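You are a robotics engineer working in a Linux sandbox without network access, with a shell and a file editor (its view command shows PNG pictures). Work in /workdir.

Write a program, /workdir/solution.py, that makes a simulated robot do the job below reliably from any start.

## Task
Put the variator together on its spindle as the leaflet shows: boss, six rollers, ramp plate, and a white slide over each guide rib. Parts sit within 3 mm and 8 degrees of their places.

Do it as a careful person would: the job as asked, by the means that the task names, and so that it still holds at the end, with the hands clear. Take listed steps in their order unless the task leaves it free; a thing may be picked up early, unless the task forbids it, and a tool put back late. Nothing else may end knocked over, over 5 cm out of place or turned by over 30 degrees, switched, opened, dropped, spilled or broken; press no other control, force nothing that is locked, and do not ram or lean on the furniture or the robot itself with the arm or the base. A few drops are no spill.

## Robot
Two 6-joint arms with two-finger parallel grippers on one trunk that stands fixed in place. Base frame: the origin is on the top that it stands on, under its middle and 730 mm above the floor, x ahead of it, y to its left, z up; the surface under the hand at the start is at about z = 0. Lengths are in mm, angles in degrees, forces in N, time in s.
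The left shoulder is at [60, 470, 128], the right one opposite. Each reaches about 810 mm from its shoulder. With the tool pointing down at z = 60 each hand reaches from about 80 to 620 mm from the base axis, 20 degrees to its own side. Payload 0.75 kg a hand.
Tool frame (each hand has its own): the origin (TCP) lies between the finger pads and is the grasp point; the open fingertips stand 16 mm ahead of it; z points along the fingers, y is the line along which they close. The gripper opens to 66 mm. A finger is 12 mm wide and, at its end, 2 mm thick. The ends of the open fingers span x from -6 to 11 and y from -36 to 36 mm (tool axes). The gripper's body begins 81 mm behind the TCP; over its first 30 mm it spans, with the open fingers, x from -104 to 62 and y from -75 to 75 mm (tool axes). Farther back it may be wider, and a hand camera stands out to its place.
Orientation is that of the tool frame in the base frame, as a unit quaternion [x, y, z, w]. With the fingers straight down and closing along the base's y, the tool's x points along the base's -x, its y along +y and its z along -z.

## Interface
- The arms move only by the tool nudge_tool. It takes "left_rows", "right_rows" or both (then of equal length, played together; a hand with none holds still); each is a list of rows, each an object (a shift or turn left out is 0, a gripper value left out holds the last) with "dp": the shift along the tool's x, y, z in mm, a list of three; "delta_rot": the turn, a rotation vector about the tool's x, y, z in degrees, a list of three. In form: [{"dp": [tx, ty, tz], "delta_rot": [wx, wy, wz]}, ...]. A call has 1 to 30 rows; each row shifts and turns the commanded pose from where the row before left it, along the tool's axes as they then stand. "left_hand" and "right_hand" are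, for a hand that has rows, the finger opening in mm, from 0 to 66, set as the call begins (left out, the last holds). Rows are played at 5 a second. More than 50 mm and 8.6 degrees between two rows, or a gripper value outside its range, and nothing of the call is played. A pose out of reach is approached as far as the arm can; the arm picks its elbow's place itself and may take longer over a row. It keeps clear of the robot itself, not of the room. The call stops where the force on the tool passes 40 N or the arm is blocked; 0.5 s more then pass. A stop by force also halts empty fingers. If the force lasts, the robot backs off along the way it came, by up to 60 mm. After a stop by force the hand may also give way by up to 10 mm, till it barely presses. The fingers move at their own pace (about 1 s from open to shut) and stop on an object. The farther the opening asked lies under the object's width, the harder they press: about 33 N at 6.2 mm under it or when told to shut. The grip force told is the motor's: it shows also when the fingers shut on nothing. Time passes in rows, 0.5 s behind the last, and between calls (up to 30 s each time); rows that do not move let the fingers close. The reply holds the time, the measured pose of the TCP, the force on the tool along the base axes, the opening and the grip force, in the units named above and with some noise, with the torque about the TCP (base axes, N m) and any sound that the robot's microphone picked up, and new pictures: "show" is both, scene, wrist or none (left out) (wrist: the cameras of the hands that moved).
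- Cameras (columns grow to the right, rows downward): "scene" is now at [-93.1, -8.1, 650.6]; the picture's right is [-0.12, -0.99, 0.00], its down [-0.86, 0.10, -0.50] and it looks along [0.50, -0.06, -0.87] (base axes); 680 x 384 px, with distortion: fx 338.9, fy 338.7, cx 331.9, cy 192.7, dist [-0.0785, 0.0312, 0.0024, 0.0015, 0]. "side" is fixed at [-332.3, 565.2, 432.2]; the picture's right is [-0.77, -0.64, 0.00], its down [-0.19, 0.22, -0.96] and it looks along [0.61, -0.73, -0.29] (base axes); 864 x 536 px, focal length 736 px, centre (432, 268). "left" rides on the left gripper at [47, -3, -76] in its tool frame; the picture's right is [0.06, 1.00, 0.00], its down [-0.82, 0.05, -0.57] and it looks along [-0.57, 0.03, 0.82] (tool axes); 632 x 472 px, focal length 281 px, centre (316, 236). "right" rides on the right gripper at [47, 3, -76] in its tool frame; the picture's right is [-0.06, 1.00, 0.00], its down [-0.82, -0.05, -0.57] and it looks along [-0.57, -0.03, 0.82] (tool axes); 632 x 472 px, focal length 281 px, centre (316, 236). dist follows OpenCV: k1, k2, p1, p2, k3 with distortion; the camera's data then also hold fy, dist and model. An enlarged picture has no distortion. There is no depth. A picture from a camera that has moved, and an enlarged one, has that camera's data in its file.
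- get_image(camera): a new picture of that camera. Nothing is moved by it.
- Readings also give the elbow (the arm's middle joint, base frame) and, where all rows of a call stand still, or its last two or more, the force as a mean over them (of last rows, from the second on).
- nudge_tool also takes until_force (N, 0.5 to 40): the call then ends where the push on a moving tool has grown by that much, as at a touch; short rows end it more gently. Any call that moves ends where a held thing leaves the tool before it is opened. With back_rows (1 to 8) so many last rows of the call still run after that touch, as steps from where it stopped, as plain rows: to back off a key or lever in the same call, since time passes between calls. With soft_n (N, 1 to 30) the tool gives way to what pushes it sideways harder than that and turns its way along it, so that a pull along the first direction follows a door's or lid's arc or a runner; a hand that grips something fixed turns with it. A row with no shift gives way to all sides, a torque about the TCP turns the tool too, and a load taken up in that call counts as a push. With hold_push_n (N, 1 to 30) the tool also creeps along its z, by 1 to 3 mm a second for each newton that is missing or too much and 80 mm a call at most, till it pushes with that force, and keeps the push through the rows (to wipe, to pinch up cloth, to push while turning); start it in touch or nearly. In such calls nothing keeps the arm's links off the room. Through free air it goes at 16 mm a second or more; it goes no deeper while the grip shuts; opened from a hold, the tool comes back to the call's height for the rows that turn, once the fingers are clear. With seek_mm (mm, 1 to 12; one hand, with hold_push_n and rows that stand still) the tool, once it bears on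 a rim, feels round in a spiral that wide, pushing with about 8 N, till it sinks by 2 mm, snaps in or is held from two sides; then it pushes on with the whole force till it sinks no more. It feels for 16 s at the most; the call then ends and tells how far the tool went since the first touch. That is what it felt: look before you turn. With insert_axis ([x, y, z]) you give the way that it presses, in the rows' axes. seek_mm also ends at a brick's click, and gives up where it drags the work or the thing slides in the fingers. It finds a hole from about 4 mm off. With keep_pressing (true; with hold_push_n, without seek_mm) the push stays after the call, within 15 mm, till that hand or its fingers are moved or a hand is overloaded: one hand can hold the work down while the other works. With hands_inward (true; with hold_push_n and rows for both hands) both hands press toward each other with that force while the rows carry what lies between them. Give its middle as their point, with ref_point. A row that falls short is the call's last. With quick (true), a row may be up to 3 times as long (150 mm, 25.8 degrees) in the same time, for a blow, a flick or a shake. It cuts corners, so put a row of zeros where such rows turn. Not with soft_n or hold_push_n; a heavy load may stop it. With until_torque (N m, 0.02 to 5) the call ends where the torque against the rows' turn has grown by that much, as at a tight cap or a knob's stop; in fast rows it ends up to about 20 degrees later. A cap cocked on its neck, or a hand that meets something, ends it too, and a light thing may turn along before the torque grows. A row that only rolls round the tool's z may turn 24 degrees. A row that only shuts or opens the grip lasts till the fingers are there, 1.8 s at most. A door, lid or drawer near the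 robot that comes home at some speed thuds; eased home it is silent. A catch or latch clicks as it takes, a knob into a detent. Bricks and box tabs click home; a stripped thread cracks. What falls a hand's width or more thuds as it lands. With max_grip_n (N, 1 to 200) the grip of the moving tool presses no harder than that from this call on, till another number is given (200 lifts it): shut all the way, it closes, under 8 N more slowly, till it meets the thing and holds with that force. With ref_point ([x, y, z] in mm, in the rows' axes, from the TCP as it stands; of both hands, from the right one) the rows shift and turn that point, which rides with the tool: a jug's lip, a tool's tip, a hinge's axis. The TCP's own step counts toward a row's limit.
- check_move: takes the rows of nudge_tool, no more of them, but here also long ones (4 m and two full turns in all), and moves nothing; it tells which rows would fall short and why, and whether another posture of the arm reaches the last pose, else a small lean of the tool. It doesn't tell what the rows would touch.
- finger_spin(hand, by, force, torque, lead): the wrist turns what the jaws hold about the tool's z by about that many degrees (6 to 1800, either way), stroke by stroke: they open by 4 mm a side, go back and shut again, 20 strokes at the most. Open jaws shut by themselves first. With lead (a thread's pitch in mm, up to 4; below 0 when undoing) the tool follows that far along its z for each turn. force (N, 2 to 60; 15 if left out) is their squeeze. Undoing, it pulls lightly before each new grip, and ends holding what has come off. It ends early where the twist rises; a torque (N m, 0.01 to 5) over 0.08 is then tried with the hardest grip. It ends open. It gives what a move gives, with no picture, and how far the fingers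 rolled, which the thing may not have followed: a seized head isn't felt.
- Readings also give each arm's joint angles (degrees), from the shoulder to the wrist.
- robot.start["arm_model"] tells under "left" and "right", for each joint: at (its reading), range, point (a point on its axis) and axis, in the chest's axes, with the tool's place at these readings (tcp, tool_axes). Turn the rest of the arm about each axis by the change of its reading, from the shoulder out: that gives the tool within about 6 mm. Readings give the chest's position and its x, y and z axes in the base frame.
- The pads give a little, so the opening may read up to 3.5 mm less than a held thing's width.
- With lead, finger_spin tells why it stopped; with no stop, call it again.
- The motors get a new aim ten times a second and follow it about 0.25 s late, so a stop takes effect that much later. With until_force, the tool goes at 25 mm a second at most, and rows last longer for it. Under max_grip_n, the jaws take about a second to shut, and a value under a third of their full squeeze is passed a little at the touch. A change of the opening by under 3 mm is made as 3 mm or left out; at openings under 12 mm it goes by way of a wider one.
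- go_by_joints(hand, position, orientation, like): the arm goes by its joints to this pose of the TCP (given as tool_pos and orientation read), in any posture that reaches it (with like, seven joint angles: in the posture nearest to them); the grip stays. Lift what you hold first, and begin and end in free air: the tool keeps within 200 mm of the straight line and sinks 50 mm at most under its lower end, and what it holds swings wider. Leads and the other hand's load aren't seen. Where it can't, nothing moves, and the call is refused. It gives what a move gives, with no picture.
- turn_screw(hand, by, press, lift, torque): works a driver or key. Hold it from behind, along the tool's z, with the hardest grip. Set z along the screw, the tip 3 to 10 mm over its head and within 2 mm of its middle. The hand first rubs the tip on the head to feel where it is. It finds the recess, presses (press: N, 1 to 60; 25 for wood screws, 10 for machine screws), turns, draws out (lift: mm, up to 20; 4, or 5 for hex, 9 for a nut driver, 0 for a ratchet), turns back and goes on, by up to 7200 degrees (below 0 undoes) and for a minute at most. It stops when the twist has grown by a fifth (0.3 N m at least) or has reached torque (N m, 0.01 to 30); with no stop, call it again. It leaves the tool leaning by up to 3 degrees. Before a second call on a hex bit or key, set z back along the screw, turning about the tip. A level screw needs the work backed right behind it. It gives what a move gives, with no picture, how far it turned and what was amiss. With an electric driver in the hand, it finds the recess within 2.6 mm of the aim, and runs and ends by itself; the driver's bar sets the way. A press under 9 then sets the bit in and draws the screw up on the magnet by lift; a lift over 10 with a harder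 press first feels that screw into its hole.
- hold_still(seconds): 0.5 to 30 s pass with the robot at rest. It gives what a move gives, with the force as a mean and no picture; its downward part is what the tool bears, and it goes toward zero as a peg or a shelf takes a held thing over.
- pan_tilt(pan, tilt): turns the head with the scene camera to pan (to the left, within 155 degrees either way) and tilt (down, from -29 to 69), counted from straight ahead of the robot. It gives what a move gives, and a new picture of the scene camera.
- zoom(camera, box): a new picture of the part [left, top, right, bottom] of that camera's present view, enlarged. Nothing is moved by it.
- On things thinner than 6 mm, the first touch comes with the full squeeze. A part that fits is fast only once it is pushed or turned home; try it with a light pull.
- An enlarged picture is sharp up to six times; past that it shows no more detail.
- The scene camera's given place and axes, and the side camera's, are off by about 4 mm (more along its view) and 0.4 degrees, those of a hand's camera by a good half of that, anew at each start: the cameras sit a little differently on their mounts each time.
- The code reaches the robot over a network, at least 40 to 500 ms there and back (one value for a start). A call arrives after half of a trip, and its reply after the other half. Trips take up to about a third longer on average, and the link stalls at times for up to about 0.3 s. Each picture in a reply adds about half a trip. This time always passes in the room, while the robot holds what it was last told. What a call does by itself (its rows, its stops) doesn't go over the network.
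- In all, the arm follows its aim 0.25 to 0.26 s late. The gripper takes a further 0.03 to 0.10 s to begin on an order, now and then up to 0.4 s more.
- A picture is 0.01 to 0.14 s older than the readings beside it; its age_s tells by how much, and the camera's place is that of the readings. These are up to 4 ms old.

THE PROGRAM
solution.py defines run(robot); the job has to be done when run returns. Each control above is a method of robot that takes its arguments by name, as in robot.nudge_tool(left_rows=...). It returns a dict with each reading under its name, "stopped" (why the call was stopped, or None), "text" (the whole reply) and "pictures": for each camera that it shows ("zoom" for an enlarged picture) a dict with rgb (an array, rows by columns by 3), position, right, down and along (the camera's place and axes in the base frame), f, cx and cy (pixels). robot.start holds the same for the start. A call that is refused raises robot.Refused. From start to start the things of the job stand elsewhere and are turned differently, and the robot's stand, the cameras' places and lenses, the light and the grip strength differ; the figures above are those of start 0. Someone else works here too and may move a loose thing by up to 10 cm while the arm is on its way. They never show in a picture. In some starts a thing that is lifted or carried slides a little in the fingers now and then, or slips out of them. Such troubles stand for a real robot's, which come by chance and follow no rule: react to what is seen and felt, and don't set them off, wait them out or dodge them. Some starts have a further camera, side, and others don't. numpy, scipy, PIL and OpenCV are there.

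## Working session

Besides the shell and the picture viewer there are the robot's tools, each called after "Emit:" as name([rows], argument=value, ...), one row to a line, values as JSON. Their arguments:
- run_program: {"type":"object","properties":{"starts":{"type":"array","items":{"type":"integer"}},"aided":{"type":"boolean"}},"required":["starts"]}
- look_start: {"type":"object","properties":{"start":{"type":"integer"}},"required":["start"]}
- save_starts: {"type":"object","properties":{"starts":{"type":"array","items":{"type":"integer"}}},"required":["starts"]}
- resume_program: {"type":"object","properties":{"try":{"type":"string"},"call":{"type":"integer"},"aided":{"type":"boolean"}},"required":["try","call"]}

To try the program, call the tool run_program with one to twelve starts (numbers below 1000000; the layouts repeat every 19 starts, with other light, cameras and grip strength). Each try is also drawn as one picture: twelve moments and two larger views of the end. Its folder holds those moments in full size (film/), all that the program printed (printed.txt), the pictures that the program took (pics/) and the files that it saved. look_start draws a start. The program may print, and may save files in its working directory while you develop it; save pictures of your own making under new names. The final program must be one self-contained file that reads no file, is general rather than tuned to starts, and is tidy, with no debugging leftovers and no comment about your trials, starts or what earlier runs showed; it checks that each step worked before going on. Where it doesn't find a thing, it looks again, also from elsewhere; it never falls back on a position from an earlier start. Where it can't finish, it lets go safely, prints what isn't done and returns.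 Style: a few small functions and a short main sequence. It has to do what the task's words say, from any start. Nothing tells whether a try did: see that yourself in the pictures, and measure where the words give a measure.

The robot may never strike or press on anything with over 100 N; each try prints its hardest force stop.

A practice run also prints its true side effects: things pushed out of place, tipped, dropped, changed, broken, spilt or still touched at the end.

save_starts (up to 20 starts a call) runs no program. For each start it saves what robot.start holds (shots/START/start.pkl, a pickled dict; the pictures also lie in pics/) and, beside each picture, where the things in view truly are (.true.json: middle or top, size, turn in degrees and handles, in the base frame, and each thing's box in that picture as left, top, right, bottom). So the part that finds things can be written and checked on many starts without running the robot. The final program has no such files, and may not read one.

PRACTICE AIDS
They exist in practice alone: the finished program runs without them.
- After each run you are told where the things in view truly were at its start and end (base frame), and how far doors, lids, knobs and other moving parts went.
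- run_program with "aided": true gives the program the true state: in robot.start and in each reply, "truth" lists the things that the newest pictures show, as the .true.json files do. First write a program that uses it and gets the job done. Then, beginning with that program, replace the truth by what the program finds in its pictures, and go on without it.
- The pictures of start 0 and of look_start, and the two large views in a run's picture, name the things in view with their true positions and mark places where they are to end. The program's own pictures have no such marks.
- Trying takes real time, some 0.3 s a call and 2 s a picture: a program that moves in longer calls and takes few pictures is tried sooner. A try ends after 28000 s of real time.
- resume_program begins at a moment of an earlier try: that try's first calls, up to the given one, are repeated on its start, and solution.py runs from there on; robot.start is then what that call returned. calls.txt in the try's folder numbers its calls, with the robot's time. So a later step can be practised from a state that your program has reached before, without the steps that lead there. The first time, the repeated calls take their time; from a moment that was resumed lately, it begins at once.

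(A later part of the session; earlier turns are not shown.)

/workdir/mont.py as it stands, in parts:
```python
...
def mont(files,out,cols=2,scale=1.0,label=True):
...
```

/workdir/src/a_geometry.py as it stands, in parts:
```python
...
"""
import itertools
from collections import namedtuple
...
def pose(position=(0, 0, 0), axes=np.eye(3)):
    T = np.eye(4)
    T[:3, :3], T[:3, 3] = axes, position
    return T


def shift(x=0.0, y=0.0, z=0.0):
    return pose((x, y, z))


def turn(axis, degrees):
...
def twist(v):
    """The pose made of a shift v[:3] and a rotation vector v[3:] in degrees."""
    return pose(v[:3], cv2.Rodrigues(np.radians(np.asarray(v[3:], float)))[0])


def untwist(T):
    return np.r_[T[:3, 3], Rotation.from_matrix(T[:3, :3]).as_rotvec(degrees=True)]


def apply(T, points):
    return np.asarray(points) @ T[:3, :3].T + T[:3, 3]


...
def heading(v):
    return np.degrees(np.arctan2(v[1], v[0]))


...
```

```bash
cd /workdir && cat base.py && cat exp.py && cat mont.py && ls runs shots/0 && cat shots/0/pics/*scene*.true.json | head -80
```

```text
import numpy as np, pickle, cv2
from scipy.spatial.transform import Rotation as Rot
np.set_printoptions(precision=2,suppress=True,linewidth=160)
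DOWN=np.diag([-1.,1,-1])
def Rz(a): return Rot.from_euler('z',a,degrees=True).as_matrix()
def Ry(a): return Rot.from_euler('y',a,degrees=True).as_matrix()
def Rx(a): return Rot.from_euler('x',a,degrees=True).as_matrix()
def rv(R): return Rot.from_matrix(R).as_rotvec(degrees=True)
LOG=[]
class Arm:
    def __init__(s,robot,side):
        s.robot=robot; s.side=side; s.read(robot.start); s.cp=s.p.copy(); s.cR=s.R.copy()
    def read(s,r):
        s.r=r; s.p=np.array(r[s.side+'_tool_pos']); s.R=Rot.from_quat(r[s.side+'_orientation']).as_matrix()
        s.q=np.array(r[s.side+'_joint angles']); s.F=np.array(r[s.side+'_wrist_force']); s.w=r[s.side+'_width']
    def rows(s,p,R,step=30,turn=8,n=None):
        d=np.array(p,float)-s.cp; w=rv(s.cR.T@R)
        n=n or int(max(1,np.ceil(np.linalg.norm(d)/step),np.ceil(np.linalg.norm(w)/turn)))
        out=[]; Rc=s.cR; dR=Rot.from_rotvec(w/n,degrees=True).as_matrix()
        for i in range(n):
            out.append({'dp':(Rc.T@d/n).tolist(),'delta_rot':(w/n).tolist()}); Rc=Rc@dR
        return out
    def go(s,p,R=None,step=30,turn=8,n=None,still=0,grip=None,tag='',**k):
        R=s.cR if R is None else R
        rows=s.rows(p,R,step,turn,n)+[{'dp':[0,0,0]}]*still
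        if grip is not None: k[s.side+'_hand']=grip
        while rows:
            r=s.robot.nudge_tool(**{s.side+'_rows':rows[:30]},**k); rows=rows[30:]
        s.cp=np.array(p,float); s.cR=R; s.read(r)
        print(tag,s.side,'t',r['time'],'cmd',s.cp,'err',s.p-s.cp,'rot',rv(s.R@s.cR.T),'F',s.F,'w',s.w,r['stopped'] or '')
        return r
    def shot(s,box=None,cam=None,tag=''):
        cam=cam or s.side
        r=s.robot.zoom(camera=cam,box=box) if box else s.robot.get_image(camera=cam)
        p=r['pictures']['zoom' if box else cam]
        LOG.append(dict(tag=tag,cam=cam,pic=p,p=s.p,R=s.R,q=s.q,w=s.w,truth=r.get('truth')))
        return p
def save(): pickle.dump(LOG,open('log.pkl','wb'))
def proj(pic,P):
    d=np.atleast_2d(P)-pic['position']; z=d@pic['along']
    return np.stack([pic['cx']+pic['f']*(d@pic['right'])/z,pic['cy']+pic['f']*(d@pic['down'])/z],1)
def zoom_at(s,cam,full,P,size,tag=''):
    u,v=proj(full,P)[0]; d=(np.array(P)-full['position'])@full['along']; h=size/2*full['f']/d
    H,W=full['rgb'].shape[:2]; w=h*W/H
    u=np.clip(u,w,W-w); v=np.clip(v,h,H-h)
    return s.shot([int(u-w),int(v-h),int(u+w),int(v+h)],cam,tag)
def look(A,T,yaw,tilt,dist,ang=20):
    R=Rz(yaw)@Ry(-tilt)@DOWN
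    d=R@np.array([-np.sin(np.radians(ang)),0,np.cos(np.radians(ang))])
    C=np.array(T)-d*dist
    return C-R@np.array([47,3,-76]),R
import pickle
def run(robot):
    for side in ('left','right'):
        T=tool_pose([280,-390*SIGN[side],270],0); q=inverse(side,T)
        r=robot.go_by_joints(hand=side,position=T[:3,3].tolist(),orientation=Rotation.from_matrix(T[:3,:3]).as_quat().tolist(),like=np.insert(q,2,0).tolist())
    r=robot.pan_tilt(pan=-8,tilt=60); p=r['pictures']['scene']
    P=np.array([[x,y,0] for x in (0,540) for y in (-470,230)])-p['position']
    uv=np.c_[P@p['right'],P@p['down']]/(P@p['along'])[:,None]*p['f']+[p['cx'],p['cy']]
    box=np.r_[uv.min(0),uv.max(0)].clip(0,[680,384,680,384])
    z=robot.zoom(camera='scene',box=[int(b) for b in box])
    pickle.dump(dict(full=p,pic=z['pictures']['zoom'],truth=r['truth']),open('over.pkl','wb'))
import sys,cv2,numpy as np
def mont(files,out,cols=2,scale=1.0,label=True):
    ims=[cv2.imread(f) if isinstance(f,str) else f for f in files]
    ims=[cv2.resize(i,None,fx=scale,fy=scale,interpolation=cv2.INTER_AREA if scale<1 else cv2.INTER_CUBIC) for i in ims]
    h=max(i.shape[0] for i in ims); w=max(i.shape[1] for i in ims)
    rows=(len(ims)+cols-1)//cols
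    M=np.zeros((rows*h,cols*w,3),np.uint8)
    for k,i in enumerate(ims):
        y,x=k//cols*h,k%cols*w
        M[y:y+i.shape[0],x:x+i.shape[1]]=i
        if label and isinstance(files[k],str): cv2.putText(M,files[k].split('/')[-1][:-4],(x+4,y+16),0,0.5,(0,255,255),1)
    cv2.imwrite(out,M)
if __name__=='__main__':
    mont(sys.argv[4:],sys.argv[1],int(sys.argv[2]),float(sys.argv[3]))
runs:
002_start1
003_start1
004_start1
005_start1
006_start1
007_start1
008_start1
009_start0
009_start1
009_start10
009_start11
009_start12
009_start5
009_start7

shots/0:
pics
start.pkl
{"time_s": 0.0, "things": [{"name": "variator boss", "centre": [425.0, 161.0, 19.0], "size": [24.0, 24.0, 38.0], "yaw": 76.0, "tilt": 0, "foot_top_z": [0.0, 38.0], "box": [227, 134, 241, 152]}, {"name": "ramp plate", "centre": [179.0, -15.0, 7.0], "size": [98.0, 98.0, 14.0], "yaw": 63.0, "tilt": 0, "foot_top_z": [0.0, 15.0], "box": [295, 214, 341, 259]}, {"name": "roller weight", "centre": [157.0, -126.0, 9.0], "size": [18.0, 14.0, 18.0], "yaw": 132.0, "tilt": 8, "foot_top_z": [-1.0, 19.0], "box": [368, 233, 379, 244]}, {"name": "roller weight", "centre": [374.0, -191.0, 9.0], "size": [18.0, 14.0, 18.0], "yaw": -39.0, "tilt": 8, "foot_top_z": [-1.0, 19.0], "box": [380, 146, 389, 155]}, {"name": "roller weight", "centre": [371.0, -275.0, 9.0], "size": [18.0, 14.0, 18.0], "yaw": -8.0, "tilt": 8, "foot_top_z": [-1.0, 19.0], "box": [416, 144, 424, 152]}, {"name": "roller weight", "centre": [248.0, -138.0, 9.0], "size": [18.0, 14.0, 18.0], "yaw": -14.0, "tilt": 8, "foot_top_z": [-1.0, 19.0], "box": [368, 194, 375, 203]}, {"name": "roller weight", "centre": [416.0, -149.0, 9.0], "size": [18.0, 14.0, 18.0], "yaw": -101.0, "tilt": 8, "foot_top_z": [-1.0, 19.0], "box": [361, 133, 368, 142]}, {"name": "roller weight",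 "centre": [193.0, -132.0, 9.0], "size": [18.0, 14.0, 18.0], "yaw": -103.0, "tilt": 8, "foot_top_z": [-1.0, 19.0], "box": [368, 217, 378, 227]}, {"name": "plate slide", "centre": [436.0, -223.0, 8.0], "size": [15.0, 16.0, 15.0], "yaw": 89.0, "tilt": 0, "foot_top_z": [0.0, 15.0], "box": [389, 124, 397, 132]}, {"name": "plate slide", "centre": [399.0, 76.0, 8.0], "size": [15.0, 16.0, 15.0], "yaw": -41.0, "tilt": 0, "foot_top_z": [0.0, 15.0], "box": [266, 146, 275, 156]}, {"name": "plate slide", "centre": [319.0, -2.0, 8.0], "size": [15.0, 16.0, 15.0], "yaw": 101.0, "tilt": 0, "foot_top_z": [0.0, 15.0], "box": [302, 172, 310, 181]}, {"name": "new float", "centre": [272.0, 135.0, 11.0], "size": [40.0, 40.0, 21.0], "yaw": -90.0, "tilt": 0, "foot_top_z": [0.0, 21.0], "box": [234, 191, 255, 211]}, {"name": "roller holder", "centre": [292.0, -245.0, 5.0], "size": [140.0, 90.0, 11.0], "yaw": -90.0, "tilt": 0, "foot_top_z": [0.0, 11.0], "box": [380, 159, 450, 200]}, {"name": "cracked float", "centre": [427.0, 230.0, 11.0], "size": [40.0, 40.0, 21.0], "yaw": -90.0, "tilt": 0, "foot_top_z": [0.0, 21.0], "box": [197, 139, 215, 157]}, {"name": "leaflet", "centre": [601.0, -186.0, 133.0], "size": [420.0, 193.0, 265.0], "yaw": -88.0, "tilt": 0, "foot_top_z": [0.0, 265.0], "box": [275, -9, 466, 120]}, {"name": "jet baffle", "centre": [267.0, 360.0, 5.0], "size": [23.0, 22.0, 10.0], "yaw": -90.0, "tilt": 0, "foot_top_z": [0.0, 11.0], "box": [135, 208, 148, 219]}]}
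```

```bash
cd /workdir && python3 -c "
import pickle,cv2,numpy as np
from mont import mont
ims=[]
for k in (0,1,5,7,10,11,12):
    d=pickle.load(open(f'runs/009_start{k}/over.pkl','rb')); p=d['pic']
    print(k,p['rgb'].shape,p['f'],d['full']['f'],p['position'])
    cv2.imwrite(f'v/o{k}.png',p['rgb'][:,:,::-1])
mont([f'v/o{k}.png' for k in (0,1,5,7)],'v/a.png',2)
mont([f'v/o{k}.png' for k in (10,11,12)],'v/b.png',2)
"
```

```text
0 (385, 680, 3) 487.3 338.9 [-93.2  -9.3 650.6]
1 (385, 680, 3) 486.4 320.0 [-93.2  -9.4 650.6]
5 (385, 680, 3) 485.4 299.6 [-92.5  -9.4 649.2]
7 (385, 680, 3) 485.1 316.6 [-93.5  -9.4 650.4]
10 (385, 680, 3) 485.6 336.4 [-93.5  -9.4 650.5]
11 (385, 680, 3) 487.1 256.1 [-93.5  -9.3 650.4]
12 (385, 680, 3) 485.5 311.5 [-93.5  -9.5 650.3]
```

View /workdir/v/a.png

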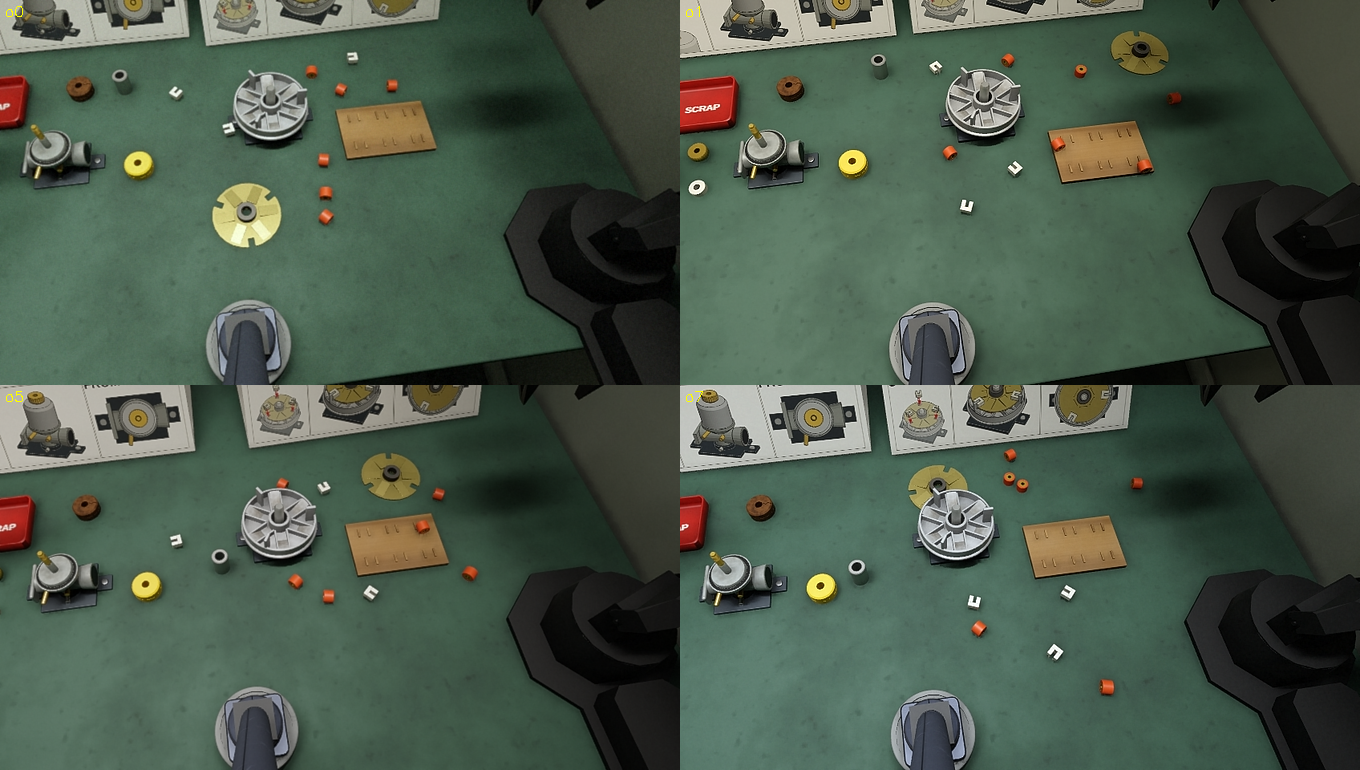

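View /workdir/v/b.png

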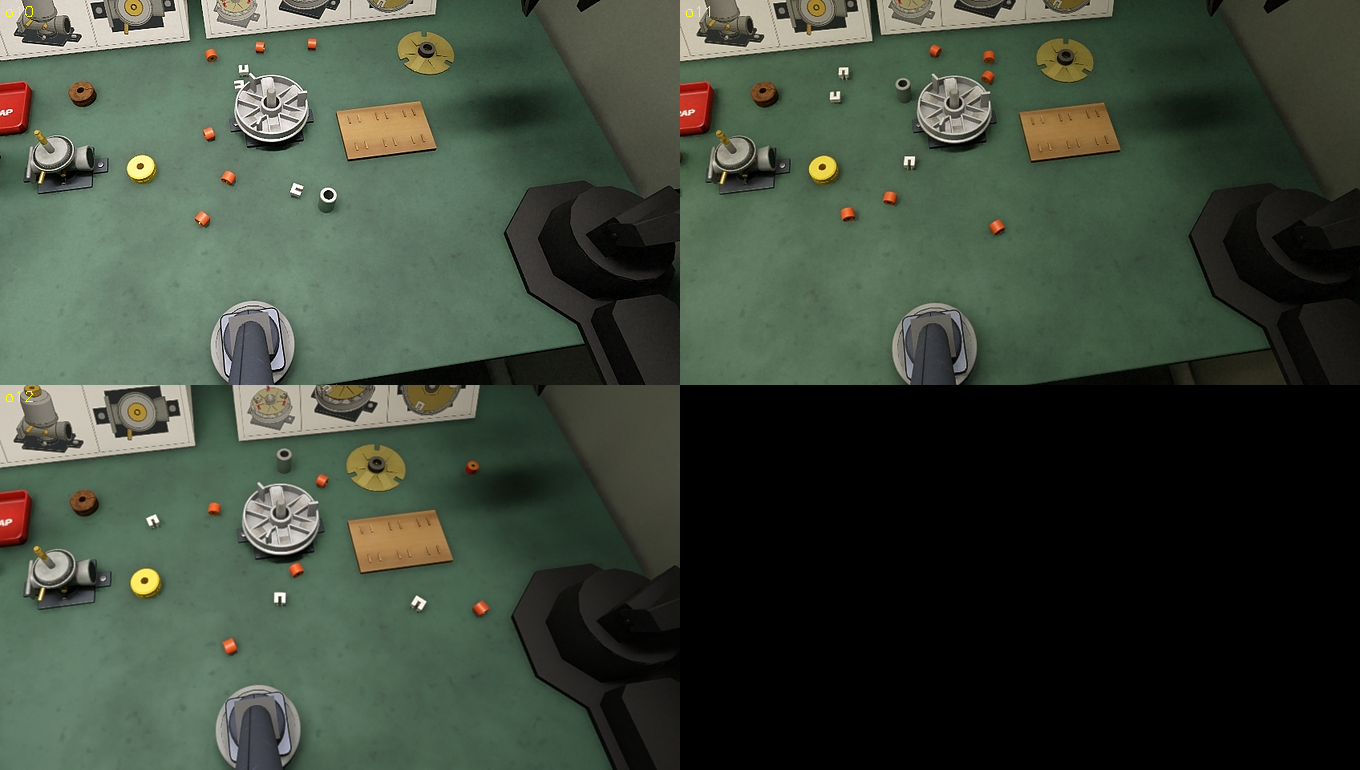

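```bash
cd /workdir && ls runs/005_start1/pics/*.png | tr '\n' ' '; python3 mont.py v/a.png 4 0.6 $(ls runs/005_start1/pics/*zoom.png | head -12)
```

```text
runs/005_start1/pics/000_left.png runs/005_start1/pics/000_right.png runs/005_start1/pics/000_scene.png runs/005_start1/pics/000_side.png runs/005_start1/pics/036_right.png runs/005_start1/pics/037_zoom.png runs/005_start1/pics/042_right.png runs/005_start1/pics/043_zoom.png runs/005_start1/pics/047_right.png runs/005_start1/pics/048_zoom.png runs/005_start1/pics/053_right.png runs/005_start1/pics/054_zoom.png runs/005_start1/pics/059_right.png runs/005_start1/pics/060_zoom.png runs/005_start1/pics/065_right.png runs/005_start1/pics/066_zoom.png runs/005_start1/pics/070_right.png runs/005_start1/pics/071_zoom.png runs/005_start1/pics/076_right.png runs/005_start1/pics/077_zoom.png runs/005_start1/pics/082_right.png runs/005_start1/pics/083_zoom.png runs/005_start1/pics/088_right.png runs/005_start1/pics/089_zoom.png runs/005_start1/pics/093_right.png runs/005_start1/pics/094_zoom.png runs/005_start1/pics/099_right.png runs/005_start1/pics/100_zoom.png 
```

View /workdir/v/a.png

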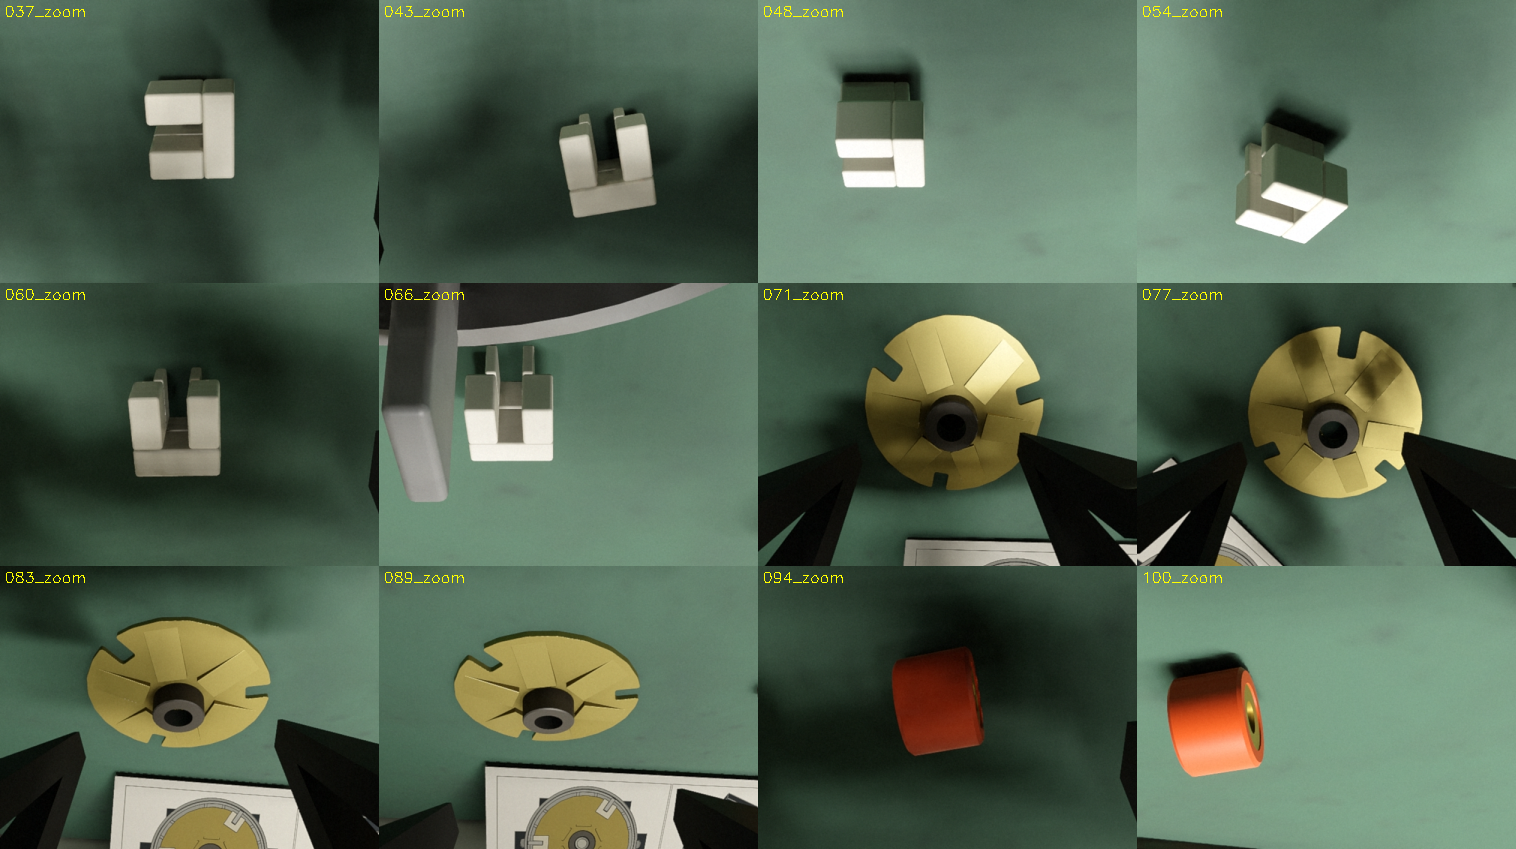

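```bash
cd /workdir && ls src && python3 -c "
import pickle
V,Ts,d=pickle.load(open('pul2.pkl','rb')); print({k:round(float(v),2) for k,v in d.items()})
" && cat runs/004_start1/pics/001_zoom.json && ls runs/004_start1/pics | tr '\n' ' '
```

```text
a_geometry.py
{'ro': 55.5, 'ri': 52.64, 'zr': 44.0, 'rf': 58.2, 'zf': 28.73, 'zf0': 26.76, 'ho': 16.15, 'hi': 12.21, 'zh': 47.2, 'sr': 7.11, 'st': 5.02, 'zs': 76.69, 'zc': 73.23, 'r0': 40.64, 'r1': 54.3, 'rt': 1.85, 'zt': 63.62, 'wi': 7.75, 'wo': 9.89, 'w0': 17.0, 'w1': 51.0, 'zw0': 38.86, 'zw1': 38.91, 'kr': 29.42, 'zk': 28.18}
{"position": [-88.6, -4.1, 655.1], "right": [-0.0566, -0.9984, 0.0], "down": [-0.8293, 0.047, -0.5568], "along": [0.5559, -0.0315, -0.8307], "f": 1909.9, "cx": 113.8, "cy": 239.3, "age_s": 0.115}000_left.json 000_left.png 000_right.json 000_right.png 000_scene.json 000_scene.png 000_side.json 000_side.png 001_zoom.json 001_zoom.png 002_zoom.json 002_zoom.png 003_zoom.json 003_zoom.png 004_zoom.json 004_zoom.png 005_zoom.json 005_zoom.png 006_zoom.json 006_zoom.png 007_zoom.json 007_zoom.png 010_right.json 010_right.png 011_zoom.json 011_zoom.png 012_zoom.json 012_zoom.png 016_right.json 016_right.png 017_zoom.json 017_zoom.png 020_right.json 020_right.png 021_zoom.json 021_zoom.png 022_zoom.json 022_zoom.png 026_right.json 026_right.png 027_zoom.json 027_zoom.png 031_right.json 031_right.png 032_zoom.json 032_zoom.png 036_right.json 036_right.png 037_zoom.json 037_zoom.png 040_right.json 040_right.png 041_zoom.json 041_zoom.png 045_right.json 045_right.png 046_zoom.json 046_zoom.png 049_right.json 049_right.png 051_zoom.json 051_zoom.png 054_right.json 054_right.png 055_zoom.json 055_zoom.png 059_right.json 059_right.png 060_zoom.json 060_zoom.png 065_right.json 065_right.png 066_zoom.json 066_zoom.png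 070_right.json 070_right.png 071_zoom.json 071_zoom.png 076_right.json 076_right.png 077_zoom.json 077_zoom.png 082_right.json 082_right.png 083_zoom.json 083_zoom.png 088_right.json 088_right.png 089_zoom.json 089_zoom.png 093_right.json 093_right.png 
```

```bash
cd /workdir && python3 mont.py v/a.png 2 1.1 runs/004_start1/pics/011_zoom.png runs/004_start1/pics/027_zoom.png runs/004_start1/pics/041_zoom.png runs/005_start1/pics/036_right.png
```

```text
(no output)
```

View /workdir/v/a.png

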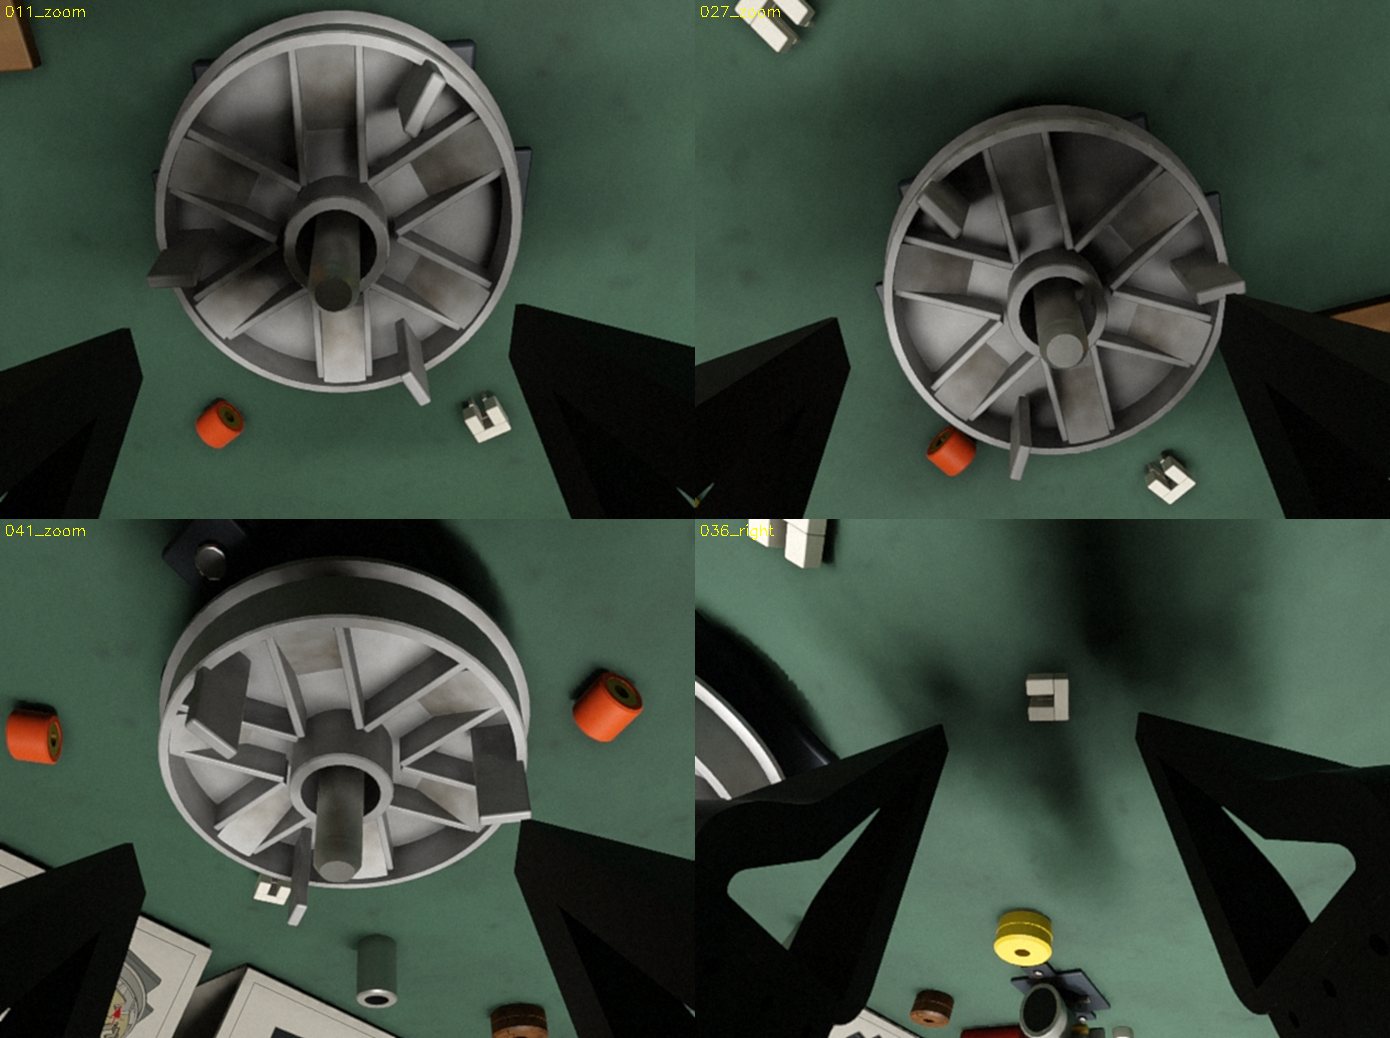

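```bash
cd /workdir && cat > src/b_vision.py <<'EOF'


# ------------------------------------------------------------------ shapes

def block(x0, x1, y0, y1, z0, z1):
    return np.array(list(itertools.product((x0, x1), (y0, y1), (z0, z1))), float)


class Shape:
    """Edges to look for in pictures, and solids that hide things and stand in the way."""

    def __init__(self, step):
        self.step, self.edges, self.hulls, self.tubes = step, np.empty((0, 6)), [], []
        self.corners = []

    def path(self, points):
        for a, b in zip(np.array(points[:-1], float), np.array(points[1:], float)):
            n = max(1, round(norm(b - a) / self.step))
            along = a + np.outer((np.arange(n) + 0.5) / n, b - a)
            self.edges = np.r_[self.edges, np.c_[along, np.tile((b - a) / norm(b - a), (n, 1))]]

    def ring(self, radius, z):
        a = np.linspace(0, 2 * np.pi, max(12, round(6 * radius / self.step)), endpoint=False)
        c, s = np.cos(a), np.sin(a)
        self.edges = np.r_[self.edges, np.c_[radius * c, radius * s, z + 0 * a, -s, c, 0 * a]]

    def prism(self, polygon, bottom, top, T=np.eye(4)):
        for z in (bottom, top):
            self.path(apply(T, [(x, y, z) for x, y in polygon + polygon[:1]]))
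        for x, y in polygon:
            self.path(apply(T, [(x, y, bottom), (x, y, top)]))

    def solid(self, points):
        self.hulls.append(np.unique(ConvexHull(points).equations.round(6), axis=0))
        self.corners.append(np.array(points, float))

    def tube(self, inner, outer, bottom, top):
        self.tubes.append((inner, outer, bottom, top))
        a = np.radians(np.arange(0, 360, 15))
        self.corners.append(np.vstack([np.c_[outer * np.cos(a), outer * np.sin(a), z + 0 * a]
                                       for z in (bottom, top)]))

    def outline(self, eye):
        """Edge points with their directions, the sides of the tubes as seen from eye included."""
        edges = [self.edges]
        for (_, radius, bottom, top), side in itertools.product(self.tubes, (-1, 1)):
            a = np.arctan2(eye[1], eye[0]) + side * np.arccos(min(1, radius / norm(eye[:2])))
            edges += [[radius * np.cos(a), radius * np.sin(a), z, 0, 0, 1]
                      for z in np.arange(bottom + self.step, top - self.step / 2, self.step)]
        return np.vstack(edges)

    def hides(self, points, eye, skin=0.25):
        rays, hidden = eye - points + 1e-9, np.zeros(len(points), bool)
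        for planes in self.hulls:
            rate = rays @ planes[:, :3].T + 1e-12
            t = -(points @ planes[:, :3].T + planes[:, 3] + skin) / rate
            hidden |= (np.where(rate < 0, t, 0).max(1).clip(0)
                       < np.where(rate > 0, t, 1).min(1).clip(None, 1))
        closest = -(rays * points)[:, :2].sum(1) / (rays[:, :2] ** 2).sum(1)
        for inner, outer, bottom, top in self.tubes:
            t0, t1 = np.sort([(z - points[:, 2]) / rays[:, 2] for z in (bottom + skin, top - skin)],
                             axis=0).clip(0, 1)
            r0, r1, least = (norm((points + t[:, None] * rays)[:, :2], axis=1)
                             for t in (t0, t1, closest.clip(t0, t1)))
            hidden |= (t0 < t1) & (least < outer - skin) & (np.maximum(r0, r1) > inner + skin)
        return hidden

    def distance(self, points):
        """About how far each point is from the solids; below zero inside."""
        r, z = norm(points[:, :2], axis=1), points[:, 2]
        return np.min([(points @ h[:, :3].T + h[:, 3]).max(1) for h in self.hulls]
                      + [np.max([a - r, r - b, c - z, z - d], 0) for a, b, c, d in self.tubes], 0)


# ---------------------------------------------------------------- pictures

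Fit = namedtuple('Fit', 'score pose')


def camera_pose(picture):
    axes = np.array([picture[k] for k in ('right', 'down', 'along')], float).T
    return pose(picture['position'], Rotation.from_matrix(axes).as_matrix())


class View:
    """An undistorted picture, its camera's pose, and the (shape, pose) pairs that block it."""

    def __init__(self, picture, camera, blockers=()):
        self.rgb, self.f = picture['rgb'], picture['f']
        self.centre = np.array([picture['cx'], picture['cy']]) - 0.5
        self.size = np.array(self.rgb.shape[1::-1])
        self.camera, self.blockers = camera, list(blockers)
        self.image = cv2.GaussianBlur(np.log(self.rgb.astype(np.float32) + 25), (0, 0), 0.7)

    def pixels(self, points):
        local = apply(inv(self.camera), points)
        return self.centre + self.f * local[..., :2] / local[..., 2:].clip(1)

    def scale(self, point):
        """Pixels per mm at this point."""
        return self.f / max(apply(inv(self.camera), point)[2], 1)

    def point(self, pixels, z):
        """Where the rays through these pixels meet the level z."""
        flat = (np.asarray(pixels) - self.centre) / self.f
        rays = np.insert(flat, 2, 1, axis=-1) @ self.camera[:3, :3].T
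        return self.camera[:3, 3] + rays * (z - self.camera[2, 3]) / rays[..., 2:].clip(None, -0.05)

    def cover(self, shape, T):
        """The pixels that a shape takes up."""
        mask = np.zeros(self.rgb.shape[:2], np.uint8)
        for corners in shape.corners:
            hull = cv2.convexHull(self.pixels(apply(T, corners)).round().astype(np.int32))
            cv2.fillConvexPoly(mask, hull, 1)
        return mask > 0

    def trace(self, edges, T):
        """Pixels of edge points, and the edges' normals in the picture."""
        at = self.pixels(apply(T, edges[:, :3]))
        along = self.pixels(apply(T, edges[:, :3] + 0.1 * edges[:, 3:])) - at
        return at, along[:, ::-1] * [1, -1] / (norm(along, axis=1)[:, None] + 1e-9)

    def visible(self, shape, T):
        eye = self.camera[:3, 3]
        edges = shape.outline(apply(inv(T), eye))
        for other, place in [(shape, T)] + self.blockers:
            edges = edges[~other.hides(apply(inv(place) @ T, edges[:, :3]), apply(inv(place), eye))]
        at, rays = self.pixels(apply(T, edges[:, :3])), edges[:, :3] - apply(inv(T), eye)
        end_on = abs((rays * edges[:, 3:]).sum(1)) > 0.95 * norm(rays, axis=1)
        return edges[(at > 3).all(1) & (at < self.size - 4).all(1) & ~end_on]

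    @functools.cached_property
    def edge_maps(self):
        """For eight directions, how much each pixel looks like an edge that faces that way."""
        image = cv2.GaussianBlur(self.image, (0, 0), 1.0)
        gx, gy = cv2.Sobel(image, -1, 1, 0) / 4, cv2.Sobel(image, -1, 0, 1) / 4
        power = [((gx * np.cos(a) + gy * np.sin(a)) ** 2).sum(2, np.float32)
                 for a in np.arange(8) * np.pi / 8]
        return [cv2.GaussianBlur(p / (p + 4 * power[k - 4] + 0.01), (0, 0), 2.0)
                for k, p in enumerate(power)]


def nearest_edges(view, at, normals, blur):
    """How far along each normal the likeliest edge of the picture lies, and its weight."""
    s, sums = np.arange(-int(3 * blur + 3), int(3 * blur + 3) + 0.1, 0.5), 0
    for aside in (-2, 0, 2):
        xy = (at + aside * normals[:, ::-1] * [-1, 1])[:, None] + s[:, None] * normals[:, None]
        sums = sums + cv2.remap(view.image, xy.astype(np.float32), None, cv2.INTER_LINEAR,
                                borderMode=cv2.BORDER_REPLICATE)
    slope = norm(sums[:, 4:] - sums[:, :-4], axis=2) / 3
    left, mid, right, s = slope[:, :-2], slope[:, 1:-1], slope[:, 2:], s[3:-3]
    weight = ((mid >= left) & (mid > right)) * mid ** 2 / (mid ** 2 + 0.15 ** 2)
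    weight = weight * np.exp(-0.5 * (s / blur) ** 2)
    best = np.arange(len(at)), weight.argmax(1)
    peak = (left - right)[best] / (2 * (left - 2 * mid + right)[best] - 1e-9)
    return s[best[1]] + 0.5 * peak.clip(-0.5, 0.5), weight[best]


def refine(view, shape, T, guess, slack, blurs=(4, 3, 2, 1.5, 1)):
    """Pull the shape onto the picture's edges; slack is its freedom from guess, in its own axes."""
    for blur in blurs:
        edges = view.visible(shape, T)
        if len(edges) < 12:
            return Fit(0, T)
        for _ in range(2):
            at, normals = view.trace(edges, T)
            offsets, weights = nearest_edges(view, at, normals, blur)
            rays = apply(inv(view.camera) @ T, edges[:, :3])
            pull = np.c_[normals, -(normals * rays[:, :2]).sum(1) / rays[:, 2]] / rays[:, 2:]
            pull = view.f * pull @ view.camera[:3, :3].T @ T[:3, :3]
            J = np.c_[pull, np.radians(np.cross(edges[:, :3], pull))]
            spring = np.diag((2 * blur / np.array(slack, float)) ** 2)
            T = T @ twist(np.linalg.solve(J.T @ (J * weights[:, None]) + spring,
                                          J.T @ (weights * offsets) - spring @ untwist(inv(guess) @ T)))
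    return Fit(weights.sum() / (len(weights) + 8), T)


def slide_over(view, shape, T, radius):
    """The level shift of T, by up to radius mm, that lays the shape best on the edges."""
    at, normals = view.trace(view.visible(shape, T), T)
    reach = int(radius * view.scale(T[:3, 3])) + 1
    votes = np.zeros((2 * reach + 1, 2 * reach + 1), np.float32)
    facing = np.round(heading(normals.T) / 22.5).astype(int) % 8
    for (u, v), k in zip(at.round().astype(int) - reach, facing):
        patch = view.edge_maps[k][max(v, 0):v + len(votes), max(u, 0):u + len(votes)]
        votes[max(-v, 0):, max(-u, 0):][:patch.shape[0], :patch.shape[1]] += patch
    step = np.array(np.unravel_index(votes.argmax(), votes.shape))[::-1] - reach
    place = view.point(view.pixels(T[:3, 3]) + step, T[2, 3])
    return Fit(votes.max() / (len(at) + 8), pose(place, T[:3, :3]))


def best(fits):
    return max(fits, key=lambda fit: fit.score, default=Fit(0, None))


def locate(view, shape, guesses, radius, slack, keep=4):
    """The best fit of a shape that lies within radius mm of one of the guesses."""
    rough = sorted((slide_over(view, shape, T, radius) for T in guesses), key=lambda f: -f.score)
    return best(refine(view, shape, T, T, slack) for _, T in rough[:keep])
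EOF
cat > src/c_models.py <<'EOF'


# ------------------------------------------------------------- the variator

RIM_HEIGHT = 44.5


def pulley_shape():
    """Origin on the axis, level with the rim; x points along a guide rib."""
    s = Shape(3.0)
    for radius, z in ((55, 0), (52.1, 0), (55, -15.1), (57.6, -17), (16, 3.2), (12.1, 3.2),
                      (5, 32.4), (7, 29)):
        s.ring(radius, z)
    for tube in ((52.1, 55, -15.1, 0), (0, 56, -17, -15.7), (12.1, 16, -15.7, 3.2),
                 (-1, 7, -15.7, 29), (-1, 5.5, 29, 31.5)):
        s.tube(*tube)
    for k in range(3):
        T = turn('z', 120 * k)
        s.prism([(40.2, -1.9), (53.9, -1.9), (53.9, 1.9), (40.2, 1.9)], 0, 19.5, T)
        s.solid(apply(T, block(40.2, 53.9, -1.9, 1.9, -15.7, 19.5)))
    for k in range(6):
        T = turn('z', 30 + 60 * k)
        s.path(apply(T, [(29.2, -7.7, -15.7), (29.2, 7.7, -15.7)]))
        for side in (-1, 1):
            s.solid(apply(T, block(17, 51, 7.7 * side, 9.8 * side, -15.7, -5.1)))
            for y in (7.7, 9.8):
                s.path(apply(T, [(20, y * side, -5.1), (50, y * side, -5.1)]))
    return s


def sleeve_shape(bore, radius, length, bevel, step):
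    """Origin in the middle, z along the axis."""
    s = Shape(step)
    s.tube(bore, radius, bevel - length / 2, length / 2 - bevel)
    s.tube(bore, radius - bevel, -length / 2, length / 2)
    for end in (-1, 1):
        s.ring(radius - bevel / 2, end * (length - bevel) / 2)
        s.ring(bore, end * length / 2)
    return s


def plate_shape():
    """Origin in the middle of the underside; x points along a notch."""
    s = Shape(2.5)
    for radius, z in ((14, 14.5), (7.6, 14.5), (14, 3.5)):
        s.ring(radius, z)
    s.tube(7.6, 14, 0, 14.5)
    s.tube(7.6, 36.3, 0.4, 2.7)
    arc = [(49 * np.cos(a), 49 * np.sin(a)) for a in np.radians(np.linspace(5.6, 114.4, 36))]
    notch = [(48.8, -4.75), (36.3, -4.75), (36.3, 4.75)]
    for k in range(3):
        T = turn('z', 120 * k)
        for z in (0.4, 2.7):
            s.path(apply(T, [(x, y, z) for x, y in notch + arc]))
        s.solid(apply(T, [(x, y, z) for x, y in arc[::5] + [(14, 4.75), (-2.9, 14.5)]
                          for z in (0.4, 2.7)]))
    return s


def slide_shape():
    """Origin in the middle; the slot opens toward x, the foot is below."""
    s = Shape(1.2)
    for back, front, half, bottom, top in ((-7.5, 7.5, 8, -0.5, 7.5), (-4.7, 7.9, 4.45, -7.5, -0.5)):
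        side = [(-1.9, 2.4), (front, 2.4), (front, half), (back, half)]
        s.prism(side + [(x, -y) for x, y in side[::-1]], bottom, top)
        s.solid(block(back, -1.9, -half, half, bottom, top))
        for sign in (-1, 1):
            s.solid(block(back, front, 2.4 * sign, half * sign, bottom, top))
    return s


def finger_shape(opening):
    """The two fingers, in the tool's frame."""
    s = Shape(2.0)
    for side in (-1, 1):
        corners = np.array([(x * (5 + 0.33 * h), side * (opening / 2 + y), 16 - h)
                            for h in (0, 60) for x in (-1, 1) for y in (0.11 * h, 2 + 0.44 * h)])
        s.solid(corners)
        s.path(corners[[0, 2, 3, 1, 0]])
        for k in range(4):
            s.path([corners[k], corners[k] + 0.3 * (corners[k + 4] - corners[k])])
    return s


PULLEY = pulley_shape()
EOF
sed -i 's/^import itertools/import functools\nimport itertools/' src/a_geometry.py
cat > dev.py <<'EOF'


# ---- development helpers (not part of the final program)
import pickle, json, time
np.set_printoptions(precision=2, suppress=True, linewidth=170)
def draw(view, shape, T, sc=2, im=None, col=(0,255,255), crop=False):
    if im is None: im=cv2.resize(view.rgb[:,:,::-1],None,fx=sc,fy=sc,interpolation=cv2.INTER_CUBIC)
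    e=view.visible(shape,T)
    if len(e)==0: return im
    uv,n=view.trace(e,T); off,w=nearest_edges(view,uv,n,1)
    for p,ww in zip(uv,w): cv2.circle(im,tuple(int(x) for x in (((p+.5)*sc-.5)*16).round()),16,col if ww>.3 else (0,0,255),-1,cv2.LINE_AA,4)
    if crop:
        a=((uv.min(0)-15)*sc).astype(int).clip(0); b=((uv.max(0)+15)*sc).astype(int); im=im[a[1]:b[1],a[0]:b[0]]
    return im
def loadpic(path):
    j=json.load(open(path[:-4]+'.json')); j={k:(np.array(v) if isinstance(v,list) else v) for k,v in j.items()}
    j['rgb']=cv2.imread(path)[:,:,::-1].copy(); return j
def loadview(path):
    p=loadpic(path); return View(p,camera_pose(p))
EOF
cat > build.sh <<'EOF'
#!/bin/bash
# build.sh final | build.sh [exp file]
cd /workdir
cat src/*.py dev.py > lib.py
if [ "$1" = final ]; then cat src/*.py > solution.py; else cat lib.py $1 > solution.py; fi
python3 -c "import solution"
EOF
chmod +x build.sh; ./build.sh
cat > t1.py <<'EOF'
from lib import *
from mont import mont
ims=[]
v=loadview('runs/004_start1/pics/001_zoom.png')
t=time.time()
f=locate(v,PULLEY,[pose([345,-110,44.5])@turn('z',a) for a in range(0,120,6)],20,(20,20,3,.5,.5,10)); print(f.score,untwist(f.pose),time.time()-t); W=f.pose
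ims.append(draw(v,PULLEY,W,1.5,crop=True))
for n in (11,27,41):
    v=loadview(f'runs/004_start1/pics/{n:03d}_zoom.png'); t=time.time()
    f=locate(v,PULLEY,[W@turn('z',a)@shift(z=z) for a in (-4,0,4) for z in (-8,0,8)],35,(20,20,20,10,10,10)); print(f.score,untwist(f.pose),time.time()-t)
    ims.append(draw(v,PULLEY,f.pose,1.5,crop=True))
mont(ims,'v/a.png',2)
EOF
python3 t1.py
```

```text
0.751201339292587 [ 334.3  -118.26   56.37    0.02   -0.23   30.24] 0.39319586753845215
0.7389791488549952 [ 331.32 -121.84   45.15    3.42    3.39   30.54] 0.3416578769683838
0.7446007564529873 [ 323.63 -119.01   47.67    3.68    3.05   30.77] 0.366180419921875
0.712708536830936 [ 337.7  -122.01   45.97    2.37    2.28   29.11] 0.33842015266418457
```

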